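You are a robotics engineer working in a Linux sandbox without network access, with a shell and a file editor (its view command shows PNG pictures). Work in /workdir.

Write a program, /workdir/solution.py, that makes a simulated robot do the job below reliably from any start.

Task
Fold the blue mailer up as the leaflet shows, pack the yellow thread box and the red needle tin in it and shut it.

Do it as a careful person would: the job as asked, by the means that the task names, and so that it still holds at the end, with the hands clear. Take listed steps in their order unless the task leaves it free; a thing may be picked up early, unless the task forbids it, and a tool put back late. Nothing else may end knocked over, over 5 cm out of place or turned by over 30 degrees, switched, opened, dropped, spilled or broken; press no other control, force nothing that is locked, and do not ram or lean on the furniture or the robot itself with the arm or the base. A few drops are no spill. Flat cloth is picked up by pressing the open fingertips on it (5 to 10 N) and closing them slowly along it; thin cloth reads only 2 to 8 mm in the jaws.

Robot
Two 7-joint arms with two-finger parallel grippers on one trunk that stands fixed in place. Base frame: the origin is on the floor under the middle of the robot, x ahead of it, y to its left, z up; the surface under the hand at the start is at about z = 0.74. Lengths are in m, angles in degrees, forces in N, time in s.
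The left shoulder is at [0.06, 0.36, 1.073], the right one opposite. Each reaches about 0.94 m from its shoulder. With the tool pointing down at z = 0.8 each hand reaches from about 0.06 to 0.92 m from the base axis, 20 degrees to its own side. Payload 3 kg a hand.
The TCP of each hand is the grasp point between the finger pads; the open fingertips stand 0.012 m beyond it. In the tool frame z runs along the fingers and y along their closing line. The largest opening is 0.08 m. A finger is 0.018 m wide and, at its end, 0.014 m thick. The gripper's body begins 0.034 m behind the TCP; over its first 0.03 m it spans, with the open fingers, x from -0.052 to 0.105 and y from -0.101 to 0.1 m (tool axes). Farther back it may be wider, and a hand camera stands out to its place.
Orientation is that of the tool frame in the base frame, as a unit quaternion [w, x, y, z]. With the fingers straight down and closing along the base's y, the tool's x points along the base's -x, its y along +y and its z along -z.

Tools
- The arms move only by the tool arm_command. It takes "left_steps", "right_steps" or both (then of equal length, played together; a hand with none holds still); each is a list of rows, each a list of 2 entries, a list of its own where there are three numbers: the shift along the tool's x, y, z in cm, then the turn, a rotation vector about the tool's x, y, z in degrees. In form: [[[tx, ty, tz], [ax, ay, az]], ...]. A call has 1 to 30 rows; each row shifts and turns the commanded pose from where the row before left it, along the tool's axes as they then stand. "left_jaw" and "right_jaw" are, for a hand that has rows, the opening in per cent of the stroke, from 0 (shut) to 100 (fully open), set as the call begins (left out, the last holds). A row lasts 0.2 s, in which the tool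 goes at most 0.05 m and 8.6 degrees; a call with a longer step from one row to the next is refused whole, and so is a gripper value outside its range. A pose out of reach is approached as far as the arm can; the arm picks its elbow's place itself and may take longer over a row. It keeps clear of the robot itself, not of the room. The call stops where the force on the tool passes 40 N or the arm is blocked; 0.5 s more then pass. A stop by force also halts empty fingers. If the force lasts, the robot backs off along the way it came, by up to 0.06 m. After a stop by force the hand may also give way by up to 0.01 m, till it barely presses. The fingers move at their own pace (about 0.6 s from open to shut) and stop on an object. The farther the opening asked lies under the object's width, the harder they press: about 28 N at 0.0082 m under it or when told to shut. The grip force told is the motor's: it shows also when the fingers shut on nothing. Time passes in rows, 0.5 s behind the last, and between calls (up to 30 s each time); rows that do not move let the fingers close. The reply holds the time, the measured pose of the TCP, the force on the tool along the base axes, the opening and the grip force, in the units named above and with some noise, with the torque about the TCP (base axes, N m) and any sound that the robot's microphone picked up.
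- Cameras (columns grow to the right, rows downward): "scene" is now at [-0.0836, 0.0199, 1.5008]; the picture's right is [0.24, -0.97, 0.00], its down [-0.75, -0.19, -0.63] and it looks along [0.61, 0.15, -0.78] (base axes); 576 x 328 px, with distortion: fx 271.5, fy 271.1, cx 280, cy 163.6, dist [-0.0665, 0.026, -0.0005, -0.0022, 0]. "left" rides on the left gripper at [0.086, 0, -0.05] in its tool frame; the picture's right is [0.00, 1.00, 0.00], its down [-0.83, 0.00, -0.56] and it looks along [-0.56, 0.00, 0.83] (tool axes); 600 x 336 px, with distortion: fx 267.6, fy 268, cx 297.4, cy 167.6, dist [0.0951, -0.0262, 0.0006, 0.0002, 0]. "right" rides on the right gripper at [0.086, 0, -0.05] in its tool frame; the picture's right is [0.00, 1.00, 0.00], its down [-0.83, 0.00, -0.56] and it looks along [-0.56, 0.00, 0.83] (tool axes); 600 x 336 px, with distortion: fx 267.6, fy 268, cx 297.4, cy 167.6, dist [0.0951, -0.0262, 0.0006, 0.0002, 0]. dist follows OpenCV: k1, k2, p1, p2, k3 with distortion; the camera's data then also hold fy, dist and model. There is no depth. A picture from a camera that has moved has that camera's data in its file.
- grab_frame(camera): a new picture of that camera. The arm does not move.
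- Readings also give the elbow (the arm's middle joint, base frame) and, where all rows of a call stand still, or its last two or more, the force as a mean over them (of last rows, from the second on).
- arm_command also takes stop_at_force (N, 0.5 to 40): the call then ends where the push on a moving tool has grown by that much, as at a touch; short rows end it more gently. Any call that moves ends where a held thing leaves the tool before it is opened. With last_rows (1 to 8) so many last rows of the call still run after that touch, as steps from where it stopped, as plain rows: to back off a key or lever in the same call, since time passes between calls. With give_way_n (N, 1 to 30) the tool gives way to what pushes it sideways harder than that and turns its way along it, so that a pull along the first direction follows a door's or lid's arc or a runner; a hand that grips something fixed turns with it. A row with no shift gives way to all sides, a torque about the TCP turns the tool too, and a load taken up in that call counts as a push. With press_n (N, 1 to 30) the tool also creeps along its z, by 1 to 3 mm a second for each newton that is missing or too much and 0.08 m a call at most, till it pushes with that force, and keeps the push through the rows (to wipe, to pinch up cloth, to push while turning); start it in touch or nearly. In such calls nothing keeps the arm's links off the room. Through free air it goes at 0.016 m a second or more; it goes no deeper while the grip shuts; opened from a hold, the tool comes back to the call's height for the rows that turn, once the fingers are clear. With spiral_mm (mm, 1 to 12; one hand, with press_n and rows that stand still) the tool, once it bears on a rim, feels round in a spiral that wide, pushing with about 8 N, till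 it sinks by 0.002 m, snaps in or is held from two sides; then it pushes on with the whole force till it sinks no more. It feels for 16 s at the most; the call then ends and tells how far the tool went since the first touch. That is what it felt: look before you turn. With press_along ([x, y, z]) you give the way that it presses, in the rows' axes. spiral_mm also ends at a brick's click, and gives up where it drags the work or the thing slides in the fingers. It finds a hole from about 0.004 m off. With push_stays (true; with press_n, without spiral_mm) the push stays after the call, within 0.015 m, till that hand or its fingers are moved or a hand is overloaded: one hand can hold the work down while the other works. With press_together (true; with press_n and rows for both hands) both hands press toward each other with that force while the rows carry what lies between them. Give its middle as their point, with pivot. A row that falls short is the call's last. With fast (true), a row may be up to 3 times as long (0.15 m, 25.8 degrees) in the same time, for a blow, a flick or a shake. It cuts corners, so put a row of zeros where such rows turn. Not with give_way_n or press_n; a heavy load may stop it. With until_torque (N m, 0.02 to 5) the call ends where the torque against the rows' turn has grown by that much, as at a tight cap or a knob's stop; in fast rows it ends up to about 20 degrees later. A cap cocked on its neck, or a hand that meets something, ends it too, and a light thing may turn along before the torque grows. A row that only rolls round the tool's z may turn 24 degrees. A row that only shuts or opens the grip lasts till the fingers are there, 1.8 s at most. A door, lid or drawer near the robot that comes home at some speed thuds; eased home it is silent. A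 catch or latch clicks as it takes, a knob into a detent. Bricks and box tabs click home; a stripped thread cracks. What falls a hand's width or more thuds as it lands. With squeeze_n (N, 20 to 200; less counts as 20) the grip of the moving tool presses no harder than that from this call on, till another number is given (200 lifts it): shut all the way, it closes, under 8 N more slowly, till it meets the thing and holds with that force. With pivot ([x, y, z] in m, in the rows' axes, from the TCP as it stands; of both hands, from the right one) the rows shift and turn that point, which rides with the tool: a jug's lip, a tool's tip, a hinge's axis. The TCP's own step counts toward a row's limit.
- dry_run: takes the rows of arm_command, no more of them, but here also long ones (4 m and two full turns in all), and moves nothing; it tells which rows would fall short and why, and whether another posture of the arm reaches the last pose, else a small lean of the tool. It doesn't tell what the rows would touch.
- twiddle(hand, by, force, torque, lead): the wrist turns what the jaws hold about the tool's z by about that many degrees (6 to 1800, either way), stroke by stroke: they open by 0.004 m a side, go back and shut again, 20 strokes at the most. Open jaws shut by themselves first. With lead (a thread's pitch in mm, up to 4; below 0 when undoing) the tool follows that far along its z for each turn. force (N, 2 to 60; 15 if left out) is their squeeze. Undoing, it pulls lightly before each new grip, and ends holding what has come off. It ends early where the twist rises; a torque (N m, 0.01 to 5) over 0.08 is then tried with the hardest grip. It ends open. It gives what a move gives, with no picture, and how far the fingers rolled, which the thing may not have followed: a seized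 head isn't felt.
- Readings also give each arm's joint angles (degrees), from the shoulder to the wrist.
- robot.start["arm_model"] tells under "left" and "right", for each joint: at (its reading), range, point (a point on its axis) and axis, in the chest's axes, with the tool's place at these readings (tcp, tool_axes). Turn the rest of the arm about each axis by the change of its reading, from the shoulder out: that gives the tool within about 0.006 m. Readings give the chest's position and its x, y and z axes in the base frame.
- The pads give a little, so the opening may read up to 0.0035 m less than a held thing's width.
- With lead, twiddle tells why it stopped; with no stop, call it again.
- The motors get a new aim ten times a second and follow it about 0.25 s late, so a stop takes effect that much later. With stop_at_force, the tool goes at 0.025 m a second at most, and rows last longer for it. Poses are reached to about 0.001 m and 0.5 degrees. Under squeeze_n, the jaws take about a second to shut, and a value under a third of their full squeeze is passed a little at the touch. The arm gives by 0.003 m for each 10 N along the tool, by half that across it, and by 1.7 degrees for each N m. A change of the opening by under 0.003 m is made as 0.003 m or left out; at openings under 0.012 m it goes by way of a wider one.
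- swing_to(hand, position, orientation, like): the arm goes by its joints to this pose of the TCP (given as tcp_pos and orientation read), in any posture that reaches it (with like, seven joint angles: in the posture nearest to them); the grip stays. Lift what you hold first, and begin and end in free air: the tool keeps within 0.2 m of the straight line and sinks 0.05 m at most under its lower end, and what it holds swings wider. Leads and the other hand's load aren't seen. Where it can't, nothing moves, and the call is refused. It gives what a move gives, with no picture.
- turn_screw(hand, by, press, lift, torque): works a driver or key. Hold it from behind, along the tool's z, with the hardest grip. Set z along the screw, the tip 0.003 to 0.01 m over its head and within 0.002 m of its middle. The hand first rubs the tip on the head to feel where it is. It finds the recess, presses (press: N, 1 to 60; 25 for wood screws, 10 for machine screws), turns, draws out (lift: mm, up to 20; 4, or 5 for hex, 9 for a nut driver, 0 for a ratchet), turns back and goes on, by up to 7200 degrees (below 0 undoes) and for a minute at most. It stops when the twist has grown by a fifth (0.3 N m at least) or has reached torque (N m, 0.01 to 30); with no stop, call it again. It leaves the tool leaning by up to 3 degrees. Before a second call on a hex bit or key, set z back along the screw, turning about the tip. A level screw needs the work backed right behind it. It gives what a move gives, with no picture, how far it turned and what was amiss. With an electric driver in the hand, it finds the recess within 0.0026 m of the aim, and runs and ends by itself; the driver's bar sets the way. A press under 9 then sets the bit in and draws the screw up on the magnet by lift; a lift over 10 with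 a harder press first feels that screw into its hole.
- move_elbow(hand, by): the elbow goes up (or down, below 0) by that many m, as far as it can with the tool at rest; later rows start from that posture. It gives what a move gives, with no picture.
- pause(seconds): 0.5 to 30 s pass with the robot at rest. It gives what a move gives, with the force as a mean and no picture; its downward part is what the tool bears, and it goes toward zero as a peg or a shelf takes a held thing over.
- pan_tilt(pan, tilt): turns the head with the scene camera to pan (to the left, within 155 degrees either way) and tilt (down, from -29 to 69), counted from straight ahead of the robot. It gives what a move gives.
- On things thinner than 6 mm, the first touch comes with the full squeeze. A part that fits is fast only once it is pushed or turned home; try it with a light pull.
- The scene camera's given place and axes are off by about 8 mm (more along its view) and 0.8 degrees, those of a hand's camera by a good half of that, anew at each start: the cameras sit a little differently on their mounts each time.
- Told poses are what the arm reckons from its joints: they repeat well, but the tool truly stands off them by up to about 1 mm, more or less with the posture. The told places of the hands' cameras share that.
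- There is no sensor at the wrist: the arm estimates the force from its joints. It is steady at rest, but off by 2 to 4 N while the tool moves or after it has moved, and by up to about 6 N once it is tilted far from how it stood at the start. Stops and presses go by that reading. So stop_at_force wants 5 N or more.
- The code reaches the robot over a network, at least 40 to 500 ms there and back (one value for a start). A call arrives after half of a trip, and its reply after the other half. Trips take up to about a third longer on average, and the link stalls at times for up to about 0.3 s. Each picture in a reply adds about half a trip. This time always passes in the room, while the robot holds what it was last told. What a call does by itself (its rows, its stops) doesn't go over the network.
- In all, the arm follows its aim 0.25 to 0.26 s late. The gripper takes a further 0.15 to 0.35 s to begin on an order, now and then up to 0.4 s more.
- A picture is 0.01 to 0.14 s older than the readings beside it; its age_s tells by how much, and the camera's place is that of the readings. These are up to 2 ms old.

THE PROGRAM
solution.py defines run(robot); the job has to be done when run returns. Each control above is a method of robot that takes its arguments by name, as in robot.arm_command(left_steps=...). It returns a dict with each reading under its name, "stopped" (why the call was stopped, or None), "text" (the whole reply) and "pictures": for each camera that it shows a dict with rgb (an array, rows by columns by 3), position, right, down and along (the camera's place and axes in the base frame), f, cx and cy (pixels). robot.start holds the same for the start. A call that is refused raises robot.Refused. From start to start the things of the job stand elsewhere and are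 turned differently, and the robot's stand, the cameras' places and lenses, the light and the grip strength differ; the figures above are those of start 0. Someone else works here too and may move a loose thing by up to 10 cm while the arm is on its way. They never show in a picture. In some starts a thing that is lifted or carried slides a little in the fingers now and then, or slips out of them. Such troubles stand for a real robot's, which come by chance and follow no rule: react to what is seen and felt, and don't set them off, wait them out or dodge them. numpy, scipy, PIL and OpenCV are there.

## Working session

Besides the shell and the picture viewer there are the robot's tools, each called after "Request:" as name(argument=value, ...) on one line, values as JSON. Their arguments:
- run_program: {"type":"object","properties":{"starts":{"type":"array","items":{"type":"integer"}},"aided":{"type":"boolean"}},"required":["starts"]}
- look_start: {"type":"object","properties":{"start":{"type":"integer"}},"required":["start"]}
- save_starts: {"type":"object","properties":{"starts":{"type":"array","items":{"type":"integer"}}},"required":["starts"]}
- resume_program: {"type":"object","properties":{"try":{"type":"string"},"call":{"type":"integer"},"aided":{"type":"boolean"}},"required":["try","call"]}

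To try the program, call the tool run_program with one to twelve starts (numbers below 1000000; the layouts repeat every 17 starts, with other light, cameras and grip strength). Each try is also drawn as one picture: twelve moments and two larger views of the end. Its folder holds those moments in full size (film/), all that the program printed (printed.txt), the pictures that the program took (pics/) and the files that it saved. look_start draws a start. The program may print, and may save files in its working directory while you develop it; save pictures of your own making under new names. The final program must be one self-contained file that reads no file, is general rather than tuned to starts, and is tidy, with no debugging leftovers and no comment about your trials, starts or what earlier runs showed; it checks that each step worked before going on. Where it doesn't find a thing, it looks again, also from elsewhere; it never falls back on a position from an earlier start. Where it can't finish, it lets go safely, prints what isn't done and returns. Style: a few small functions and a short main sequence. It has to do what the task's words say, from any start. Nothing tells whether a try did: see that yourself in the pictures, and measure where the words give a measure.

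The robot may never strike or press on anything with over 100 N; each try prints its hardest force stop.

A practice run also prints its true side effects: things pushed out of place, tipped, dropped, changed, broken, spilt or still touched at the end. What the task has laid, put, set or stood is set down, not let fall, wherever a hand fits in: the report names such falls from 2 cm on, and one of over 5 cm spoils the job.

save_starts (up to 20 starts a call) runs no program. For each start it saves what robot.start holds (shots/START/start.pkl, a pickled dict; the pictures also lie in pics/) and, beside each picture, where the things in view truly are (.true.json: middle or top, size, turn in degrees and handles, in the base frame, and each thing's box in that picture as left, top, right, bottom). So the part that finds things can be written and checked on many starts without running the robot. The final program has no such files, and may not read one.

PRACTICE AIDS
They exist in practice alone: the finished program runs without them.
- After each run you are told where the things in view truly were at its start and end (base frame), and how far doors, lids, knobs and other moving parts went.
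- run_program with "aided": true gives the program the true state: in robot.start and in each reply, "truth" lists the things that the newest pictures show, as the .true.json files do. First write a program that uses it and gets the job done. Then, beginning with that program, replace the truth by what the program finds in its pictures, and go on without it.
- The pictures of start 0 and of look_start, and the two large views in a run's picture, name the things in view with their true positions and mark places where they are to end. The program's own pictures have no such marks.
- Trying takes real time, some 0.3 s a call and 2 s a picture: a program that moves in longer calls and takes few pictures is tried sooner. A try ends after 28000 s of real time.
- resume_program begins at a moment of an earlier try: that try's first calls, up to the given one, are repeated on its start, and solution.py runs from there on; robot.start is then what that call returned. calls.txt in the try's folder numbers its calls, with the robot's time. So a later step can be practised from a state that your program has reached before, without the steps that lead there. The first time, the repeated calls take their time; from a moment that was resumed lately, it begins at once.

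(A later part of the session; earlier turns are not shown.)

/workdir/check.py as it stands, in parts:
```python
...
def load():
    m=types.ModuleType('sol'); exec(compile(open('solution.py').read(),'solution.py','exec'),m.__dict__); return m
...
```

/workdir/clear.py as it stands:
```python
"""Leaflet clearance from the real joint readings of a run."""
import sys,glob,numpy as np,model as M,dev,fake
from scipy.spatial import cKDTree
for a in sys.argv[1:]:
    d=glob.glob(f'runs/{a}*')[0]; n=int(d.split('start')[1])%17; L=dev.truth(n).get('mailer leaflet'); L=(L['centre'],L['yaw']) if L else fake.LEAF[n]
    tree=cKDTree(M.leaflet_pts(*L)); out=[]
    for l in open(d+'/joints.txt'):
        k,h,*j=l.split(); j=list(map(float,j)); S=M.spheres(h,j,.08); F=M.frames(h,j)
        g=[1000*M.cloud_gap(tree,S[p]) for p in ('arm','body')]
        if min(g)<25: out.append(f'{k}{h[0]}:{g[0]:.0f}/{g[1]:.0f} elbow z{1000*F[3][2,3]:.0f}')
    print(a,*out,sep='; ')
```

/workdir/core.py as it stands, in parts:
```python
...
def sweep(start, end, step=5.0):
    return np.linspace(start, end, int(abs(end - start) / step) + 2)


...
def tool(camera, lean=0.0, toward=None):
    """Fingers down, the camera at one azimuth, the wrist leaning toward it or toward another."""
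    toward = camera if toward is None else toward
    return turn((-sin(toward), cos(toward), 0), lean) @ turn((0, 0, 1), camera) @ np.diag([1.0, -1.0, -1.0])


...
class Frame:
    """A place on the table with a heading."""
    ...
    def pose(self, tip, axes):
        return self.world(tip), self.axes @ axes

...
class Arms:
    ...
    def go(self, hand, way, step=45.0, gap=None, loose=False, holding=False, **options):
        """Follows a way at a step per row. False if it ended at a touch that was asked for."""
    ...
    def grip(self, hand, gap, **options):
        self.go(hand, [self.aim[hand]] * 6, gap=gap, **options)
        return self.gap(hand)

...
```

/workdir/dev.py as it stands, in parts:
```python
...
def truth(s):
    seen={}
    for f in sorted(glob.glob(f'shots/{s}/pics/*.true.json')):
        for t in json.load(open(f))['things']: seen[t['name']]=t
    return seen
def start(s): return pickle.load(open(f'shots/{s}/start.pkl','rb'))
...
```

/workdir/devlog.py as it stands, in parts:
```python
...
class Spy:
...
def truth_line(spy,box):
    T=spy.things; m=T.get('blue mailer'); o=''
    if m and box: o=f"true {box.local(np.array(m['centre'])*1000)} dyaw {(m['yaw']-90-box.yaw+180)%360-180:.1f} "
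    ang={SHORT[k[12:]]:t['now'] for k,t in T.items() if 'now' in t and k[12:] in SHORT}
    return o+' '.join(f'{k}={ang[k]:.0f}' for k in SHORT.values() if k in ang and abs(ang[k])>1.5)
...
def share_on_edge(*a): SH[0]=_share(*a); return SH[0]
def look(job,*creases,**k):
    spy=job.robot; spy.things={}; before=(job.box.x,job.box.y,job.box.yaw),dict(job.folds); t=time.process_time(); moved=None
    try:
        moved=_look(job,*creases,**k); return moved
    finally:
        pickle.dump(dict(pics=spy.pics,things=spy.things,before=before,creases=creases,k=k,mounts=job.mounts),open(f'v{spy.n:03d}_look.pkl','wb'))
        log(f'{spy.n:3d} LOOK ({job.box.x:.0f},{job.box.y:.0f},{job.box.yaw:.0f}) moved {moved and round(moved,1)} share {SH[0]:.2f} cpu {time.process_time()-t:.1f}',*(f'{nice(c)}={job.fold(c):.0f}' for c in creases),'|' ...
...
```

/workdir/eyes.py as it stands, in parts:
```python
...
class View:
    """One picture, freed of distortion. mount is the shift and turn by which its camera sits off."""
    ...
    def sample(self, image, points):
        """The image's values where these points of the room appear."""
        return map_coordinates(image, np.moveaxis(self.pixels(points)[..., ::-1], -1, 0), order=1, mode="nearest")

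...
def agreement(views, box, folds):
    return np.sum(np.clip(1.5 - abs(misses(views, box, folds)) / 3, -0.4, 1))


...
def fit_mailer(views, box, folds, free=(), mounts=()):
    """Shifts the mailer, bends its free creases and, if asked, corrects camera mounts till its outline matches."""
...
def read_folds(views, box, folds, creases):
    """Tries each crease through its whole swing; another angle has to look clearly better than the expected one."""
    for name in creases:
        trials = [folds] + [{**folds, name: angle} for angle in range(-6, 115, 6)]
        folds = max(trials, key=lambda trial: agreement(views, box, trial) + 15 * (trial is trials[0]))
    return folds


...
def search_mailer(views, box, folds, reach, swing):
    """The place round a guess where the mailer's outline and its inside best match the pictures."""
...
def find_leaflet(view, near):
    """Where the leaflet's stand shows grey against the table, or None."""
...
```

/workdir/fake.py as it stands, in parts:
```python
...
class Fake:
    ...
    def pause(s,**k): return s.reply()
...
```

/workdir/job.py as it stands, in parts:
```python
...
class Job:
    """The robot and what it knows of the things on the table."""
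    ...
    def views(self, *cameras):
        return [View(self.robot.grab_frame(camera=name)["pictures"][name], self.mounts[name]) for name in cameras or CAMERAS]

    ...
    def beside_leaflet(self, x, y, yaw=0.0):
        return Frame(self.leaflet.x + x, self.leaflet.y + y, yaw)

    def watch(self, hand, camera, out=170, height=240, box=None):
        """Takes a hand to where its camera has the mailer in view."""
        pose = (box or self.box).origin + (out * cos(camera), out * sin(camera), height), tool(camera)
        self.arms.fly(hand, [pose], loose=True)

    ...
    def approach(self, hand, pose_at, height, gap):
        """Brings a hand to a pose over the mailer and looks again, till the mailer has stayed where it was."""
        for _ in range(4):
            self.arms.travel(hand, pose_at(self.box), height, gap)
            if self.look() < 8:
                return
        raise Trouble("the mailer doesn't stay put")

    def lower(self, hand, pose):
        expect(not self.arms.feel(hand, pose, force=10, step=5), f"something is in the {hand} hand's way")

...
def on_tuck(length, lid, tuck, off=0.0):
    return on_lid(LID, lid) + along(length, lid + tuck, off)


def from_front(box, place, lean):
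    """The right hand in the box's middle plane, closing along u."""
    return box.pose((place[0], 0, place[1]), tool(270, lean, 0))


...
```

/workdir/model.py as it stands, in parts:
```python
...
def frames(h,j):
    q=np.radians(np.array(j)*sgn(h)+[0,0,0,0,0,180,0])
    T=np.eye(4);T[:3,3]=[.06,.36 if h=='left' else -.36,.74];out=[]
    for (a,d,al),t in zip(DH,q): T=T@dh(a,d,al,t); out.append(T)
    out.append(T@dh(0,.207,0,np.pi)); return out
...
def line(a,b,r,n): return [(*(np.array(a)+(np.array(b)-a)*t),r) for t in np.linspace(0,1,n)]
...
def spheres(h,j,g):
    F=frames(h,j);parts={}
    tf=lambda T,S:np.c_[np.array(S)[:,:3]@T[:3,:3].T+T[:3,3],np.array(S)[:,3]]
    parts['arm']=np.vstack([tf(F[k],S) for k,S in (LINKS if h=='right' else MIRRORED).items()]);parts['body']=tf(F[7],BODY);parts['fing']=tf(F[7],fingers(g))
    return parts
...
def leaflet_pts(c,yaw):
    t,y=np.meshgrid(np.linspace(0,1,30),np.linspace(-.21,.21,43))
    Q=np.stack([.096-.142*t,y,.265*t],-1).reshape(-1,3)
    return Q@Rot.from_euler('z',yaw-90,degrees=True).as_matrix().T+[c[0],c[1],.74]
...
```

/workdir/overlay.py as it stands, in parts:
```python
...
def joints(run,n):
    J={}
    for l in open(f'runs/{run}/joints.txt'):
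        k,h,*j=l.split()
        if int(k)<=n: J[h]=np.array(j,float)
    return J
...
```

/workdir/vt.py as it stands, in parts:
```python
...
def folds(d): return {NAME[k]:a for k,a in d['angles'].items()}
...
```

View /workdir/tmp.png

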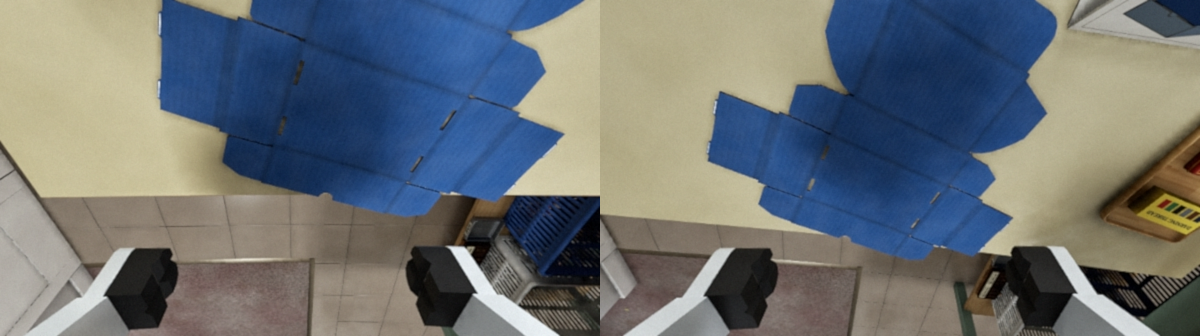

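```bash
cd /workdir && cat core.py eyes.py job.py > plain.py && cat > edge.py <<'E'
import numpy as np,cv2,pickle,plain as m,dev
tiles=[]
for n in range(17):
    st=dev.start(n); v=m.View(st['pictures']['scene'],np.zeros(6)); T=dev.truth(n)
    box,_=m.fit_mailer([v],m.search_mailer([v],m.Frame(620,-150),{},320,56),{}); L=m.find_leaflet(v,m.Frame(box.x-200,box.y+300))
    X,Y=np.meshgrid(np.arange(1000,200,-4),np.arange(600,-800,-4),indexing='ij'); P=np.stack([X,Y,0*X+740],-1)
    im=np.stack([v.sample(v.rgb[...,c],P) for c in (2,1,0)],-1).astype(np.uint8).copy()
    for x in (800,900): cv2.line(im,(0,(1000-x)//4),(349,(1000-x)//4),(0,0,255),1)
    x=int(L.x+505); cv2.line(im,(150,(1000-x)//4),(349,(1000-x)//4),(0,255,0),1)
    cv2.putText(im,f'{n} L{L.x:.0f},{L.y:.0f} b{box.x:.0f},{box.y:.0f}',(2,192),0,.5,(255,255,0),1); tiles.append(im)
tiles+= [tiles[0]*0]*3
cv2.imwrite('tmp.png',cv2.vconcat([cv2.hconcat(tiles[i:i+4]) for i in range(0,20,4)]))
E
python edge.py
```

```text
(no output)
```

View /workdir/tmp.png

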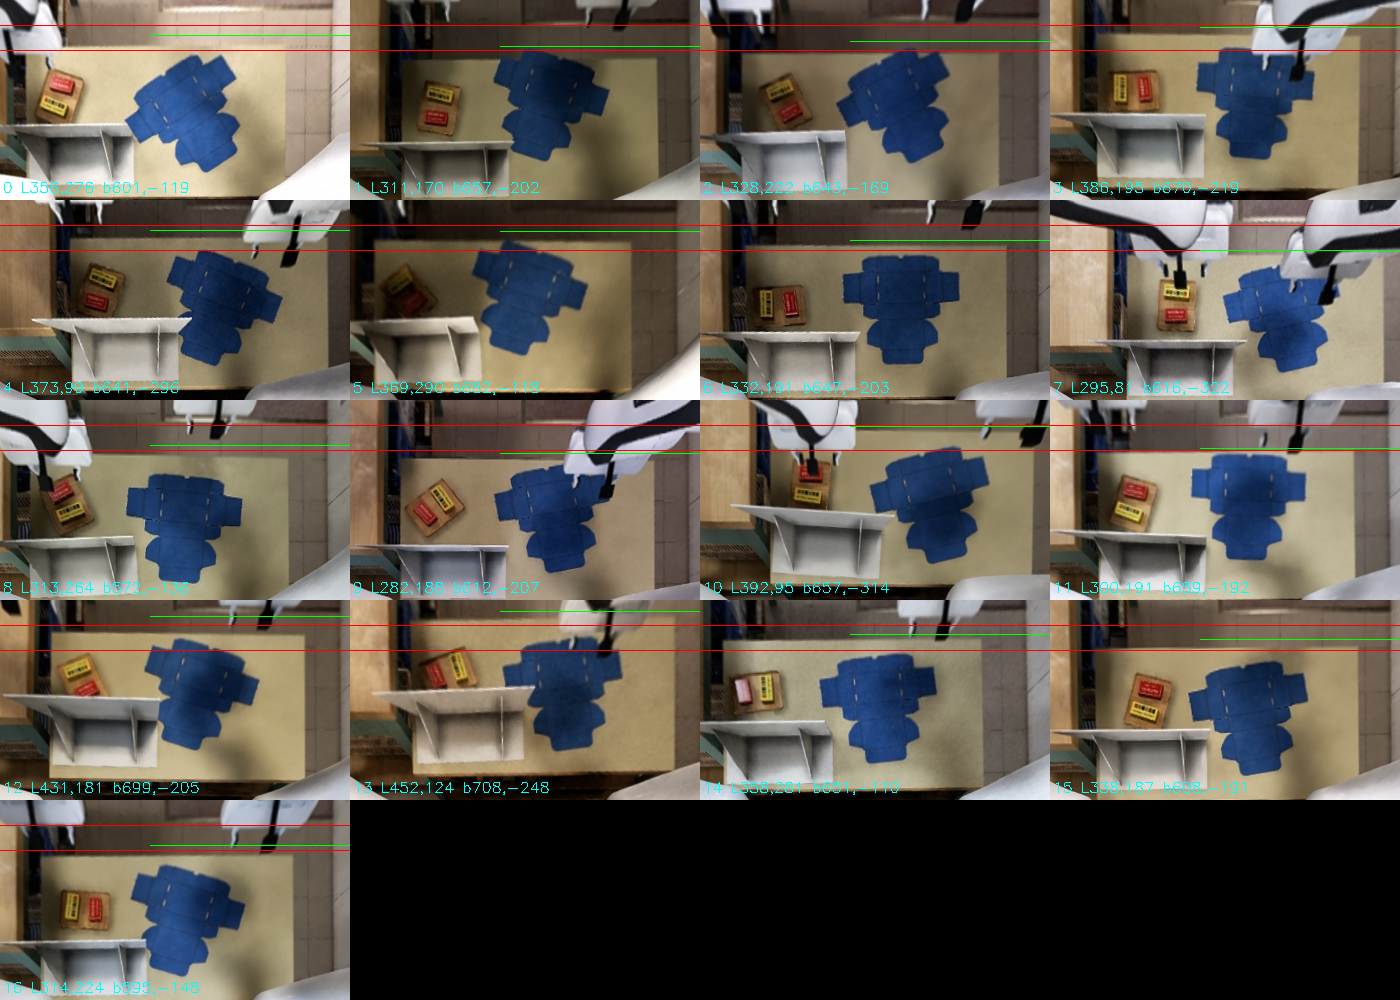

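```bash
cd /workdir && grep -h "^box" runs/072_start*/log.txt | cut -c1-140; awk '/== lock_wall 1/{p=1} /== start_over/{p=0} p' runs/072_start12/log.txt | cut -c1-170 | tail -n +12; python clear.py 072_start12 | tr ';' '\n' | tail -n +2| awk -F'[:/]' '$2<22' | tr '\n' ';'; grep " left " runs/072_start12/joints.txt | awk '$1>=200 && $1<=222' | awk '{k=$3" "$5; if(k!=p)print; p=k}'
```

```text
box (685,-202,-18) true [-0.3 -0.7  1. ] dyaw -0.3  leaflet (333,170) None share 0.96
box (724,-213,-17) true [-0.9  0.5  1. ] dyaw 0.4  leaflet (446,176) [0.444, 0.178, 0.873] share 1.00
box (688,-242,7) true [-1.2  0.3  1. ] dyaw -0.3  leaflet (440,127) [0.439, 0.125, 0.873] share 0.94
box (650,-159,27) true [1.4 1.8 1. ] dyaw 0.0  leaflet (335,232) [0.339, 0.238, 0.873] share 1.00
box (664,-220,-4) true [1.6 1.  1. ] dyaw 0.2  leaflet (379,194) [0.383, 0.193, 0.873] share 1.00
box (638,-314,-21) true [-1.1 -0.3  1. ] dyaw 0.5  leaflet (373,83) [0.372, 0.085, 0.873] share 1.00
box (689,-122,-18) true [ 1.1 -1.2  1. ] dyaw 0.1  leaflet (373,289) [0.373, 0.285, 0.873] share 1.00
box (630,-212,1) true [0.5 0.7 1. ] dyaw 0.3  leaflet (323,182) [0.322, 0.185, 0.873] share 1.00
205  411s R 52.5,182.8,249.2 f-2,2,-0 g49.9  
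208 LOOK (726,-60,181) moved 3.5 share 0.89 cpu 1.0 lid=3 tuck=0 | true [0.5 0.1 1. ] dyaw -0.3 F=90 B=89 fe+=90 be+=90 T-=82 O+=90 T+=90 I+=89
== pack thread box
== pick_up thread box
209  414s L -9.4,-356.1,219.6 f-1,-1,1 g80.0  
210 ITEM thread box (725,287,112) true [ 1.7  0.7 14. ] dyaw 0
211  416s L -7.9,-346.8,103.6 f-0,-1,-0 g80.0  
212 ITEM thread box (726,286,112) true [ 2.2  0.9 14. ] dyaw 0
213  418s L -8.1,-346.1,49.1 f-1,-2,2 g63.8  
214  420s L -8.4,-346.0,13.5 f-1,-2,-0 g63.8  
215  423s L -8.7,-346.2,13.4 f-1,-2,0 g44.7  
216  428s L 5.5,38.1,90.8 f-0,-2,-0 g44.7  
219 LOOK (725,-59,181) moved 0.8 share 0.61 cpu 0.5 | true [0.1 0.7 1. ] dyaw -0.3 F=90 B=89 fe-=90 fe+=90 O-=90 T-=82 I-=97 O+=90 T+=90 I+=89
== hold_offset thread box
  -> 3.0
221  429s L -3.4,37.8,90.6 f-0,-0,-1 g44.7  
222  433s L -5.7,38.0,49.5 f-0,-2,-0 g44.7  STOP row 15 (left hand): the arm was blocked (forearm on something outside)
TROUBLE stopped in row 15 (left hand): the arm was blocked (forearm on something outside); the commanded pose is now the measured one
200 left -15.6 26.3 34.1 89.9 -15.3 68.6 -38.7
209 left -23.9 31.2 34.8 95.9 -20.2 59.2 -72.3
211 left -19.3 39.5 27.8 100.5 -20.2 43.4 -51.1
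213 left -17.2 45.3 25.0 99.2 -22.6 38.8 -50.0
214 left -15.7 49.4 23.1 97.7 -23.7 36.0 -49.1
216 left 30.5 65.2 9.5 50.1 -12.6 62.2 40.7
221 left 30.6 68.3 9.3 44.5 -12.3 64.6 40.2
222 left 31.1 72.8 8.6 42.4 -12.3 61.3 40.4
```

```bash
cd /workdir && cat > t1.py <<'E'
import numpy as np,model as M,dev
from scipy.spatial import cKDTree
np.set_printoptions(precision=0,suppress=True)
for run,ks in (('072_start12',(216,221,222)),('071_start12',None),('071_start13',(203,208,209,210)),('071_start7',None),('072_start13',None)):
    n=int(run.split('start')[1]); L=dev.truth(n)['mailer leaflet']; P=M.leaflet_pts(L['centre'],L['yaw']); tree=cKDTree(P)
    log=open(f'runs/{run}/log.txt').read().split('\n')
    if ks is None:
        i=[k for k,l in enumerate(log) if l.startswith('== hold_offset thread')][0]; ks=[int(l.split()[0]) for l in log[i+2:i+4]]
    for l in open(f'runs/{run}/joints.txt'):
        k,h,*j=l.split(); j=list(map(float,j))
        if h=='left' and int(k) in ks:
            S=M.spheres(h,j,.08)['arm']; F=M.frames(h,j); d,i=tree.query(S[:,:3]); m=(d-S[:,3]).argmin()
            print(run,k,j,'gap %.0f'%(1000*(d-S[:,3])[m]),'sph',m,1000*S[m],'leaf',1000*P[i[m]],'elbow',1000*F[3][:3,3],'wrist',1000*F[4][:3,3],[x[:12] for x in log if x.startswith(k+' ') and 'blocked' in x])
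E
python t1.py; python -c "
import dev; print(dev.truth(12)['mailer leaflet'])"
```

```text
072_start12 216 [30.5, 65.2, 9.5, 50.1, -12.6, 62.2, 40.7] gap 68 sph 15 [ 363.  234. 1123.   55.] leaf [ 399.  229. 1005.] elbow [ 330.  185. 1132.] wrist [ 638.  -42. 1045.] []
072_start12 221 [30.6, 68.3, 9.3, 44.5, -12.3, 64.6, 40.2] gap 51 sph 15 [ 365.  233. 1105.   55.] leaf [ 399.  229. 1005.] elbow [ 332.  184. 1114.] wrist [ 646.  -41. 1044.] []
072_start12 222 [31.1, 72.8, 8.6, 42.4, -12.3, 61.3, 40.4] gap 27 sph 15 [ 366.  230. 1080.   55.] leaf [ 399.  229. 1005.] elbow [ 333.  181. 1089.] wrist [ 644.  -42. 1002.] ['222  433s L ']
{'name': 'mailer leaflet', 'centre': [0.444, 0.178, 0.873], 'size': [0.42, 0.193, 0.265], 'yaw': 89.0, 'tilt': 0, 'foot_top_z': [0.74, 1.005], 'box': [104, 181, 280, 256]}Traceback (most recent call last):
  File "/workdir/t1.py", line 8, in <module>
    i=[k for k,l in enumerate(log) if l.startswith('== hold_offset thread')][0]; ks=[int(l.split()[0]) for l in log[i+2:i+4]]
      ~~~~~~~~~~~~~~~~~~~~~~~~~~~~~~~~~~~~~~~~~~~~~~~~~~~~~~~~~~~~~~~~~~~~~~^^^
IndexError: list index out of range
```

View /workdir/runs/072_start12/film.png

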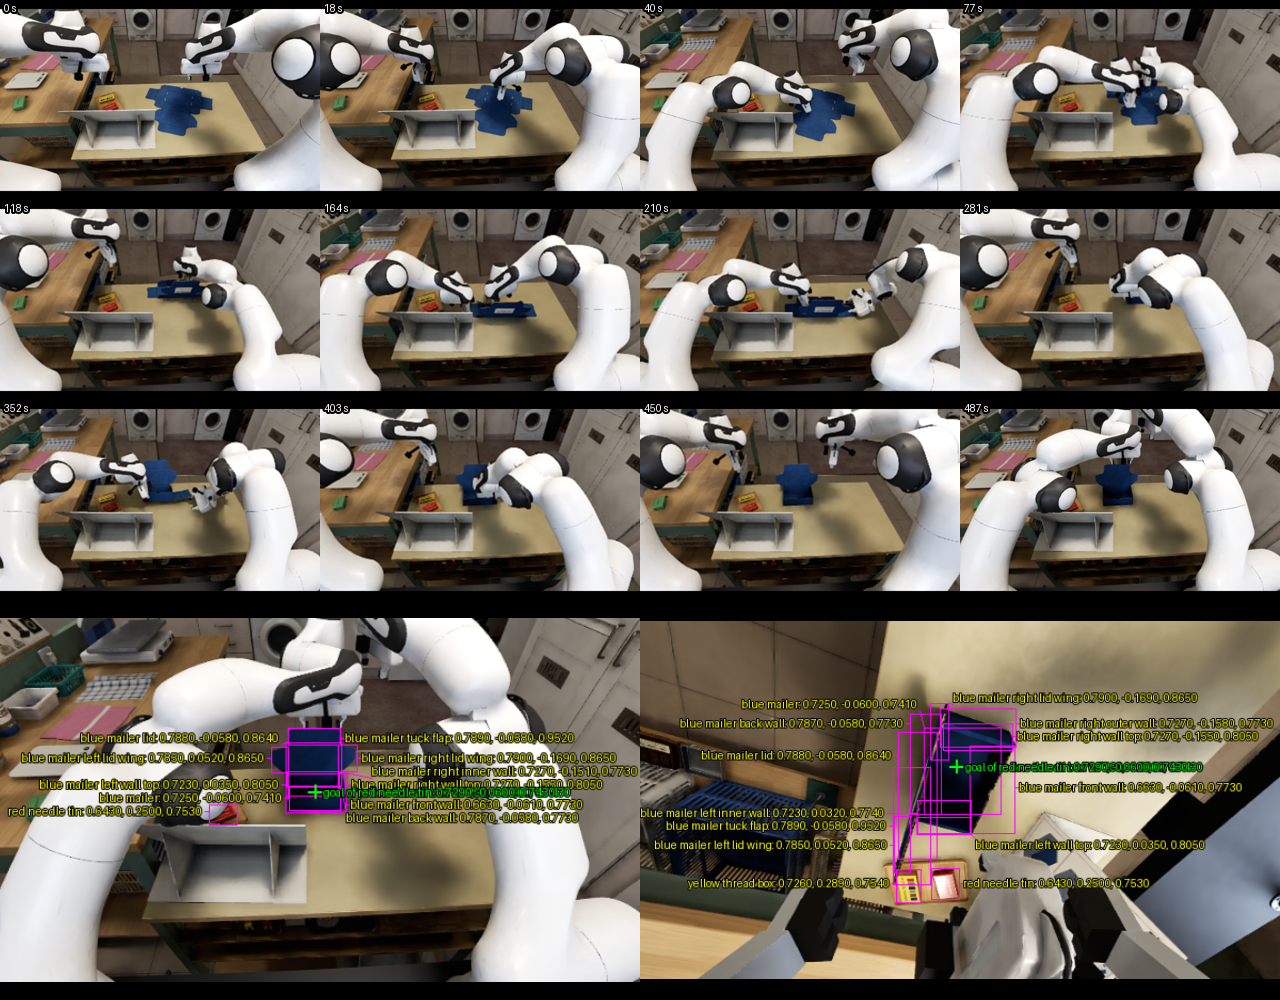

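```bash
cd /workdir && for s in 12 13 2 3 4 5 6; do echo "--- $s"; awk '/== pinch_wall -1/{p=1} /== roll_wall 1/{p=0} p' runs/072_start$s/log.txt | grep -c "STOP"; awk '/== lock_wall/{p=1} /== roll_wall 1/{p=0} /== pack/{p=0} p' runs/072_start$s/log.txt | grep "LOOK\|click," | cut -c1-150; done; grep -n "== turn_to_close\|== crease_tuck\|== shut_lid" -A1 runs/072_start6/log.txt | cut -c1-80
```

```text
--- 12
1
144  289s R 36.8,-95.1,20.8 f3,2,14 g14.8 click, click 
154 LOOK (722,-61,180) moved 11.4 share 0.88 cpu 0.9 lid=2 tuck=1 | true [0.7 0.1 1. ] dyaw -0.2 F=88 B=88 fe+=-6
198  396s R 37.3,94.5,21.2 f-1,2,3 g13.3 click, click STOP row 10 (right hand): changed by as much as was asked
208 LOOK (726,-60,181) moved 3.5 share 0.89 cpu 1.0 lid=3 tuck=0 | true [0.5 0.1 1. ] dyaw -0.3 F=90 B=89 fe+=90 be+=90 T-=82 O+=90 T+=90 I+=89
--- 13
1
131  293s R 37.7,-95.3,21.0 f1,-0,15 g14.6 click, click 
141 LOOK (711,-59,180) moved 5.8 share 0.89 cpu 0.8 lid=1 tuck=0 | true [0.8 0.7 1. ] dyaw -0.1 F=88 fe+=-4 T-=80
185  403s R 38.5,94.3,20.8 f-3,-2,2 g13.3 click, click STOP row 8 (right hand): changed by as much as was asked
195 LOOK (717,-64,181) moved 2.4 share 0.88 cpu 0.9 lid=3 tuck=-0 | true [1.7 0.5 1. ] dyaw 0.4 F=89 fe+=90 be+=90 O-=90 T-=80 O+=90 T+=89 I+=90
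--- 2
1
130  306s R 37.5,-95.1,20.2 f3,2,14 g14.8 click, click 
140 LOOK (637,-61,179) moved 8.2 share 0.90 cpu 0.8 lid=0 tuck=0 | true [ 1.1 -1.3  1. ] dyaw 0.8 F=88 B=88 fe+=-7 T-=85
183  424s R 37.7,95.5,27.2 f-1,1,0 g12.9 click, click 
194 LOOK (641,-63,176) moved 2.8 share 0.89 cpu 1.0 lid=3 tuck=0 | true [ 0.5 -1.7  1. ] dyaw 1.1 F=90 B=89 fe+=90 be+=90 T-=85 O+=90 T+=89 I+=90
--- 3
1
131  277s R 38.2,-95.2,30.1 f-0,1,-1 g14.9 click, click 
140 LOOK (647,-61,179) moved 3.9 share 0.86 cpu 0.8 lid=0 tuck=0 | true [-0.9 -1.   1. ] dyaw 0.7 F=88 B=88 Tuck=12 fe+=-7
184  382s R 38.2,95.5,21.2 f-2,2,3 g13.4 click, click STOP row 7 (right hand): changed by as much as was asked
194 LOOK (652,-61,176) moved 4.6 share 0.84 cpu 1.0 lid=2 tuck=13 | true [-0.7 -1.   1. ] dyaw 0.8 F=89 B=89 Tuck=12 fe+=90 be+=90 T-=80 O+=90 T+=90 I
--- 4
1
130  275s R 37.1,-94.7,20.4 f6,1,14 g14.6 click, click 
140 LOOK (646,-67,180) moved 8.4 share 0.90 cpu 0.9 lid=1 tuck=0 | true [1.4 0.4 2. ] dyaw -0.1 F=88 fe+=-6 T-=85
183  378s R 39.4,95.6,24.9 f2,-1,-0 g13.4 click, click 
195 LOOK (647,-68,180) moved 2.0 share 0.91 cpu 1.1 lid=3 tuck=0 | true [1.4 1.3 1. ] dyaw -0.3 F=90 fe+=90 be+=90 O-=90 T-=85 O+=90 T+=90 I+=90
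--- 5
2
135  321s R 37.6,-95.1,21.0 f0,-1,2 g9.4 click, click 
147 LOOK (644,-59,180) moved 6.5 share 0.84 cpu 0.8 lid=2 tuck=-0 | true [-0.8  1.1  1. ] dyaw 0.3 F=88 B=88 fe+=-8 T-=84
192  450s R 38.0,95.1,21.0 f1,1,2 g13.3 click, click STOP row 11 (right hand): changed by as much as was asked
202 LOOK (645,-58,179) moved 2.4 share 0.87 cpu 0.9 lid=4 tuck=-0 | true [-0.7  1.9  1. ] dyaw 0.1 F=89 B=89 fe+=90 be+=90 T-=84 O+=90 T+=90 I+=90
--- 6
1
132  280s R 38.1,-96.0,20.2 f5,2,14 g15.4 click, click 
142 LOOK (637,-60,180) moved 7.5 share 0.92 cpu 0.9 lid=1 tuck=0 | true [ 0.9 -0.4  1. ] dyaw 0.4 F=88 B=88 fe+=-9
186  386s R 38.5,94.5,20.9 f-0,-0,2 g13.3 click, click STOP row 11 (right hand): changed by as much as was asked
196 LOOK (639,-66,179) moved 3.4 share 0.83 cpu 1.0 lid=3 tuck=1 | true [ 0.  -0.3  1. ] dyaw 0.8 F=90 B=89 fe+=90 be+=90 T-=84 O+=90 T+=89 I+=90
253:== turn_to_close
254-== move_box <<run_path>.Frame object at 0x7f26cfdbe430>
--
261:== crease_tuck
262-275  546s R -40.5,-1.3,263.9 f0,-0,2 g60.4  
--
287:== crease_tuck
288-304  606s R 49.4,0.3,208.8 f0,1,3 g59.5  
--
298:== shut_lid
299-== back_up
```

```bash
cd /workdir && sed -n 253,262p runs/072_start6/log.txt | cut -c1-120; python - <<'E'
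import pickle
d=pickle.load(open('runs/072_start6/v274_look.pkl','rb')); print({k:v.round(3).tolist() for k,v in d['mounts'].items()}, d['before'])
src=open('core.py').read()+open('eyes.py').read()+open('job.py').read()+open('devlog.py').read()
src+=f'''
def run(robot):
    spy=SPY[0]=Spy(robot); job=Job(spy); arms=job.arms
    job.mounts={{k:np.array(v) for k,v in {({k:v.tolist() for k,v in d['mounts'].items()})}.items()}}
    job.box=Frame(601,-110,269.5); job.folds={d['before'][1]}; job.leaflet=Frame(323,182)
    def shots(tag):
        for i,(r,l) in enumerate((((225,150,350),(60,190,330)),((315,130,340),(135,190,330)),((250,190,330),(100,230,300)))):
            job.watch('left',*l); job.watch('right',*r); spy.things={{}}; job.views()
            pickle.dump(dict(pics=spy.pics,things=spy.things,before=((job.box.x,job.box.y,job.box.yaw),dict(job.folds)),mounts=job.mounts),open(f'{{tag}}{{i}}.pkl','wb'))
            log(tag,i,truth_line(spy,job.box))
        job.arms.go("left", [job.beside_leaflet(300, 60).pose((0, 0, 260), tool(180))])
    job.folds.update(lid=0,tuck=0)
    shots('a')
    def at(lid, tuck, out=18.0, box=None):
        return from_front(box or job.box, on_tuck(out, lid, tuck), lid + tuck)
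    job.approach("right", lambda box: at(0,0, 80, box), 280, 80)
    job.lower("right", at(0,0)); arms.grip("right",0)
    arms.go("right", [at(-min(0.6 * tuck, 24), tuck) for tuck in sweep(0, 75, 4)], step=8)
    arms.go("right", [at(lid, 50 - lid) for lid in sweep(-24, 10, 4)], step=10)
    arms.grip("right", 50); arms.go("right", [at(10, 40, 75), (at(10, 40, 75)[0] + (0, 0, 90), at(20, 30)[1])], step=25)
    shots('b')
    job.look(); job.folds.update(tuck=25)
    job.approach("right", lambda box: at(0,25, 80, box), 280, 80)
    job.lower("right", at(0,25)); arms.grip("right",0)
    arms.go("right", [at(-min(0.6 * tuck, 24), tuck) for tuck in sweep(25, 114, 4)], step=8)
    job.robot.pause(seconds=8)
    arms.go("right", [at(lid, 90 - lid) for lid in sweep(-24, 20, 4)], step=10)
    arms.grip("right", 50)
    arms.go("right", [at(20, 70, 75), (at(20, 70, 75)[0] + (0, 0, 90), at(20, 30)[1])], step=25)
    shots('c')
'''
open('solution.py','w').write(src)
E
```

```text
== turn_to_close
== move_box <<run_path>.Frame object at 0x7f26cfdbe430>
267  531s L 25.2,-304.2,261.9 f0,1,-1 g55.5  
268  535s R -59.6,83.7,36.7 f-0,1,2 g9.5  
269  537s R 37.6,94.8,36.7 f1,-0,2 g40.5  
270  539s R 39.1,125.2,140.2 f2,0,0 g40.5  
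271  541s R 107.8,105.5,260.1 f-1,-1,1 g40.5  
274 LOOK (600,-110,269) moved 2.4 share 0.82 cpu 0.8 lid=5 tuck=1 | true [0.2 1.7 1. ] dyaw 0.5 F=90 B=90 fe+=90 T-=84 I
== crease_tuck
275  546s R -40.5,-1.3,263.9 f0,-0,2 g60.4  
{'scene': [-0.02, 0.516, -0.655, -0.747, 0.516, 0.317], 'left': [-0.327, 0.06, 12.571, 0.064, -0.228, 0.055], 'right': [-0.0, -0.36, 2.529, 0.243, 0.061, 0.485]} ((np.float64(602.5073256382282), np.float64(-110.0), np.float64(270.0)), {'front': 88, 'back': 87, ('front ear', 1): 90, ('front ear', -1): 90, ('back ear', -1): 90, ('outer', -1): 90, ('top', -1): 90, ('inner', -1): 90, 'lid': np.float64(3.0659135675707456), 'tuck': np.float64(0.5845247656876159), ('back ear', 1): 90, ('outer', 1): 90, ('top', 1): 90, ('inner', 1): 90, ('wing', 1): 89, ('wing', -1): 89})
```

Request:
resume_program(try="072_start6", call=271, aided=true)

```text
start 6: the program ran to its end; ended at 661 s after 72 calls; force stops 0; side effects: none; picture: runs/073_start6/film.png
truly, at the start (base frame, m): blue mailer middle [0.63, -0.211, 0.741], turned 91.0 degrees; yellow thread box middle [0.549, 0.314, 0.754], turned 0.0 degrees; blue mailer inside top [0.626, -0.211, 0.743], turned 91.0 degrees; red needle tin middle [0.554, 0.224, 0.753], turned 7.0 degrees; posting tray middle [0.552, 0.269, 0.746], turned 3.0 degrees; mailer leaflet middle [0.322, 0.185, 0.873], turned 90.0 degrees; blue mailer lid middle [0.446, -0.214, 0.741], turned to -0.0 degrees (shut 90.0, open 0.0); blue mailer back wall middle [0.537, -0.212, 0.741], turned to -0.0 degrees (shut 90.0, open 0.0); blue mailer left lid wing middle [0.446, -0.324, 0.741], turned to 0.0 degrees (shut 90.0, open 0.0); blue mailer tuck flap middle [0.358, -0.215, 0.741], turned to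 -0.0 degrees (shut 90.0, open 0.0); blue mailer left back ear middle [0.54, -0.335, 0.741], turned to 0.0 degrees (shut 90.0, open 0.0); blue mailer right lid wing middle [0.443, -0.103, 0.741], turned to 0.0 degrees (shut 90.0, open 0.0); blue mailer right back ear middle [0.537, -0.09, 0.741], turned to 0.0 degrees (shut 90.0, open 0.0); blue mailer left outer wall middle [0.632, -0.341, 0.741], turned to 0.0 degrees (shut 90.0, open 0.0); blue mailer right outer wall middle [0.628, -0.081, 0.741], turned to 0.0 degrees (shut 90.0, open 0.0); blue mailer right inner wall middle [0.627, -0.012, 0.741], turned to 0.0 degrees (shut 90.0, open 0.0)
truly, at the end (base frame, m): blue mailer middle [0.599, -0.112, 0.741], turned -1.0 degrees; yellow thread box middle [0.637, -0.111, 0.753], turned -93.0 degrees; blue mailer inside top [0.599, -0.108, 0.743], turned -1.0 degrees; red needle tin middle [0.572, -0.098, 0.752], turned -95.0 degrees; blue mailer tuck flap middle [0.599, -0.091, 0.933], turned to 64.0 degrees (shut 90.0, open 0.0); posting tray middle [0.552, 0.269, 0.746], turned 3.0 degrees; blue mailer left lid wing middle [0.512, -0.08, 0.863], turned to 89.5 degrees (shut 90.0, open 0.0); blue mailer lid middle [0.6, -0.058, 0.864], turned to 5.1 degrees (shut 90.0, open 0.0); blue mailer left wall top middle [0.504, -0.11, 0.805], turned to 83.8 degrees (shut 90.0, open 0.0); blue mailer front wall middle [0.597, -0.173, 0.773], turned to 90.1 degrees (shut 90.0, open 0.0); blue mailer right lid wing middle [0.686, -0.083, 0.863], turned to 89.9 degrees (shut 90.0, open 0.0); mailer leaflet middle [0.322, 0.185, 0.873], turned 90.0 degrees; blue mailer left inner wall middle [0.507, -0.11, 0.774], turned to 95.5 degrees (shut 90.0, open 0.0); blue mailer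 left outer wall middle [0.5, -0.11, 0.773], turned to 89.6 degrees (shut 90.0, open 0.0); blue mailer right wall top middle [0.694, -0.114, 0.805], turned to 89.2 degrees (shut 90.0, open 0.0); blue mailer back wall middle [0.6, -0.051, 0.773], turned to 91.1 degrees (shut 90.0, open 0.0)
truly, parts that move: blue mailer lid turns from 90 (shut) to 0 (open) degrees: -0 at the start, -3.5 to 17.7 on the way, 5.1 at the end; blue mailer back wall turns from 90 (shut) to 0 (open) degrees: -0 at the start, -0 to 137.7 on the way, 91.1 at the end; blue mailer left lid wing turns from 90 (shut) to 0 (open) degrees: 0 at the start, -0.2 to 158 on the way, 89.5 at the end; blue mailer tuck flap turns from 90 (shut) to 0 (open) degrees: -0 at the start, -0.1 to 108.5 on the way, 64 at the end; blue mailer left back ear turns from 90 (shut) to 0 (open) degrees: 0 at the start, -0.2 to 153.7 on the way, 89.5 at the end; blue mailer right lid wing turns from 90 (shut) to 0 (open) degrees: 0 at the start, 0 to 159.1 on the way, 89.9 at the end; blue mailer right back ear turns from 90 (shut) to 0 (open) degrees: 0 at the start, 0 to 141.6 on the way, 89.6 at the end; blue mailer left outer wall turns from 90 (shut) to 0 (open) degrees: 0 at the start, -2.6 to 90.4 on the way, 89.6 at the end
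```

```bash
cd /workdir && grep "^[abc] " runs/073_start6/log.txt | cut -c1-110; cat > t2.py <<'E'
import pickle,numpy as np,cv2,plain as m
rows=[]
for tag in 'abc':
    tiles=[]
    for i in range(3):
        d=pickle.load(open(f'runs/073_start6/{tag}{i}.pkl','rb')); V={c:m.View(d['pics'][c],d['mounts'][c]) for c in m.CAMERAS}
        T=d['things']; ml=T.get('blue mailer'); o=f"{tag}{i} true lid {T['blue mailer lid']['now']} tuck {T['blue mailer tuck flap']['now']}:"
        for cams in (('scene','right'),('scene','left','right')):
            views=[V[c] for c in cams]
            for prior in ((0,0),(5,61)):
                folds={**d['before'][1],'lid':prior[0],'tuck':prior[1]}; last=m.Frame(*d['before'][0])
                box=max((m.fit_mailer(views,g,folds)[0] for g in (last,m.search_mailer(views,last,folds,120,32))),key=lambda b:m.agreement(views,b,folds))
                box,f=m.fit_mailer(views,box,m.read_folds(views,box,folds,('lid','tuck')),['lid','tuck'])
                o+=f"  {f['lid']:.0f}/{f['tuck']:.0f}({m.share_on_edge(views,box,f):.2f})"
            o+=' |'
        print(o)
        if tag=='c': rows.append(cv2.hconcat([d['pics'][c]['rgb'][...,::-1] for c in ('left','right')]))
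cv2.imwrite('tmp.png',cv2.resize(cv2.vconcat(rows),None,fx=.7,fy=.7))
E
python t2.py
```

```text
a 0 true [-0.  1.  1.] dyaw 0.5 F=90 B=90 fe-=90 be+=90 O-=90 T-=84 I-=96 O+=90 T+=89 I+=90 W-=90 W+=90
a 1 true [-0.  1.  1.] dyaw 0.5 F=90 O-=90 T-=84 I-=96 O+=90 T+=89 I+=90 W-=90 W+=90
a 2 true [-0.  1.  1.] dyaw 0.5 F=90 B=90 O-=90 T-=84 I-=96 T+=89 W-=90 W+=90
b 0 true [ 1.  -2.6  1. ] dyaw -0.0 F=90 B=91 Tuck=29 be+=90 O-=90 T-=84 I-=96 O+=90 T+=89 I+=90 W-=90 W+=90
b 1 true [ 1.  -2.6  1. ] dyaw -0.0 F=90 Tuck=29 O-=90 T-=84 I-=96 O+=90 T+=89 I+=90 W-=90 W+=90
b 2 true [ 1.  -2.6  1. ] dyaw -0.0 F=90 B=91 Tuck=29 O-=90 T-=84 I-=96 T+=89 W-=90 W+=90
c 0 true [ 0.5 -3.7  1. ] dyaw 0.9 F=90 B=91 Lid=5 Tuck=64 be+=90 O-=90 T-=84 I-=96 O+=90 T+=89 I+=90 W-=90 W+
c 1 true [ 0.5 -3.7  1. ] dyaw 0.9 F=90 Lid=5 Tuck=64 O-=90 T-=84 I-=96 O+=90 T+=89 I+=90 W-=90 W+=90
c 2 true [ 0.5 -3.7  1. ] dyaw 0.9 F=90 B=91 Lid=5 Tuck=64 O-=90 T-=84 I-=96 T+=89 W-=90 W+=90
a0 true lid -0.7 tuck 0.0:  0/-0(0.83)  0/6(0.87) |  2/3(0.85)  1/7(0.83) |
a1 true lid -0.7 tuck 0.0:  2/2(0.85)  114/64(0.76) |  2/3(0.84)  114/64(0.76) |
a2 true lid -0.7 tuck 0.0:  2/115(0.81)  1/112(0.80) |  1/52(0.83)  0/27(0.76) |
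b0 true lid 1.1 tuck 29.1:  0/69(0.67)  0/69(0.68) |  9/23(0.88)  8/27(0.90) |
b1 true lid 1.1 tuck 29.1:  8/24(0.78)  114/65(0.71) |  8/23(0.82)  115/64(0.71) |
b2 true lid 1.1 tuck 29.1:  6/28(0.85)  8/26(0.87) |  8/25(0.87)  8/25(0.88) |
c0 true lid 5.1 tuck 64.0:  22/0(0.67)  11/60(0.89) |  22/1(0.66)  11/60(0.90) |
c1 true lid 5.1 tuck 64.0:  22/-0(0.68)  11/62(0.88) |  26/113(0.79)  11/60(0.87) |
c2 true lid 5.1 tuck 64.0:  28/-1(0.80)  11/64(0.89) |  28/0(0.79)  12/60(0.93) |
```

View /workdir/tmp.png

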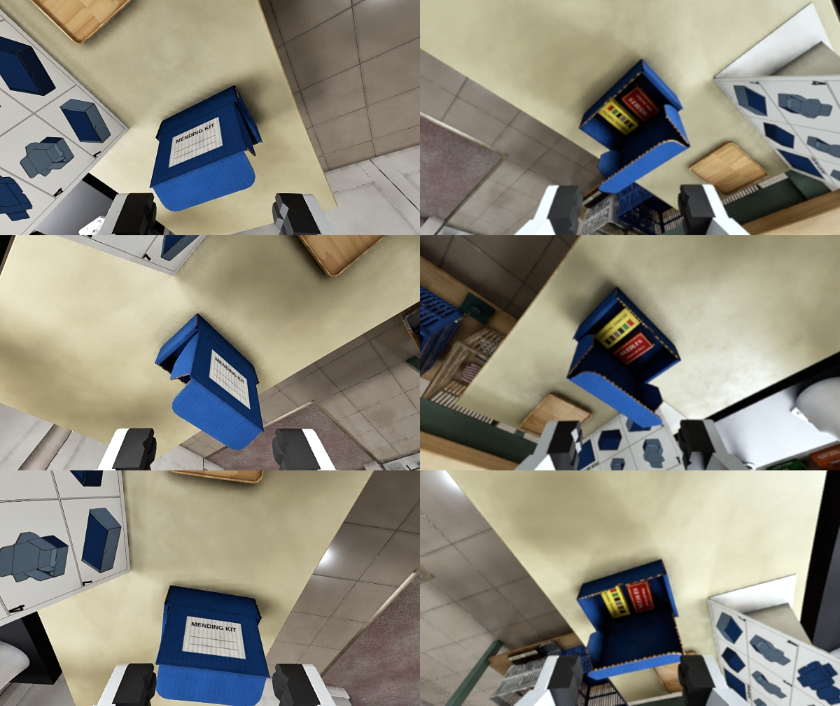

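```bash
cd /workdir && cat > t2.py <<'E'
import pickle,numpy as np,cv2,plain as m
def read_folds(views, box, folds, creases):
    for name in creases:
        trials = [folds] + [{**folds, name: angle} for angle in range(-6, 75 if name=='tuck' else 100, 6)]
        folds = max(trials, key=lambda trial: m.agreement(views, box, trial) + 15 * (trial is trials[0]))
    return folds
for tag in 'abc':
    D=[pickle.load(open(f'runs/073_start6/{tag}{i}.pkl','rb')) for i in range(3)]
    for i,k in ((0,0),(1,1),(0,1),(1,0),(2,2)):
        d=D[i]; V={c:m.View(D[k if c=='left' else i]['pics'][c],d['mounts'][c]) for c in m.CAMERAS}
        T=d['things']; ml=T.get('blue mailer'); o=f"{tag}{i}{k} true lid {T['blue mailer lid']['now']} tuck {T['blue mailer tuck flap']['now']}:"
        for cams in (('scene','right'),('scene','left','right')):
            views=[V[c] for c in cams]
            for prior in ((0,0),(5,61)):
                folds={**d['before'][1],'back':90,'front':89,'lid':prior[0],'tuck':prior[1]}; last=m.Frame(*d['before'][0])
                box=max((m.fit_mailer(views,g,folds)[0] for g in (last,m.search_mailer(views,last,folds,120,32))),key=lambda b:m.agreement(views,b,folds))
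                box,f=m.fit_mailer(views,box,read_folds(views,box,folds,('tuck','lid')),['lid','tuck'])
                o+=f"  {f['lid']:.0f}/{f['tuck']:.0f}({m.share_on_edge(views,box,f):.2f})"
            o+=' |'
        print(o)
E
python t2.py
```

```text
a00 true lid -0.7 tuck 0.0:  -1/-1(0.88)  -0/-4(0.88) |  -0/-1(0.89)  0/-4(0.88) |
a11 true lid -0.7 tuck 0.0:  -1/-1(0.84)  -1/0(0.84) |  -1/0(0.86)  -1/-2(0.86) |
a01 true lid -0.7 tuck 0.0:  -1/-1(0.88)  -0/-4(0.88) |  -1/-0(0.88)  -0/-3(0.88) |
a10 true lid -0.7 tuck 0.0:  -1/-1(0.84)  -1/0(0.84) |  -1/-1(0.87)  0/-4(0.87) |
a22 true lid -0.7 tuck 0.0:  -0/-1(0.86)  3/-8(0.82) |  -0/-0(0.86)  -1/-2(0.86) |
b00 true lid 1.1 tuck 29.1:  2/33(0.87)  3/29(0.87) |  4/28(0.90)  4/28(0.91) |
b11 true lid 1.1 tuck 29.1:  2/31(0.76)  3/27(0.76) |  3/29(0.82)  3/26(0.82) |
b01 true lid 1.1 tuck 29.1:  2/33(0.87)  3/29(0.87) |  3/28(0.89)  3/28(0.88) |
b10 true lid 1.1 tuck 29.1:  2/31(0.76)  3/27(0.76) |  4/30(0.83)  4/28(0.83) |
b22 true lid 1.1 tuck 29.1:  0/33(0.84)  3/27(0.86) |  1/32(0.85)  3/27(0.86) |
c00 true lid 5.1 tuck 64.0:  7/62(0.89)  7/62(0.89) |  7/62(0.91)  7/62(0.91) |
c11 true lid 5.1 tuck 64.0:  7/63(0.88)  7/63(0.88) |  6/62(0.89)  7/62(0.89) |
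c01 true lid 5.1 tuck 64.0:  7/62(0.89)  7/62(0.89) |  7/63(0.92)  7/62(0.92) |
c10 true lid 5.1 tuck 64.0:  7/63(0.88)  7/63(0.88) |  7/62(0.89)  7/62(0.90) |
c22 true lid 5.1 tuck 64.0:  7/66(0.90)  7/66(0.90) |  7/63(0.91)  7/63(0.91) |
```

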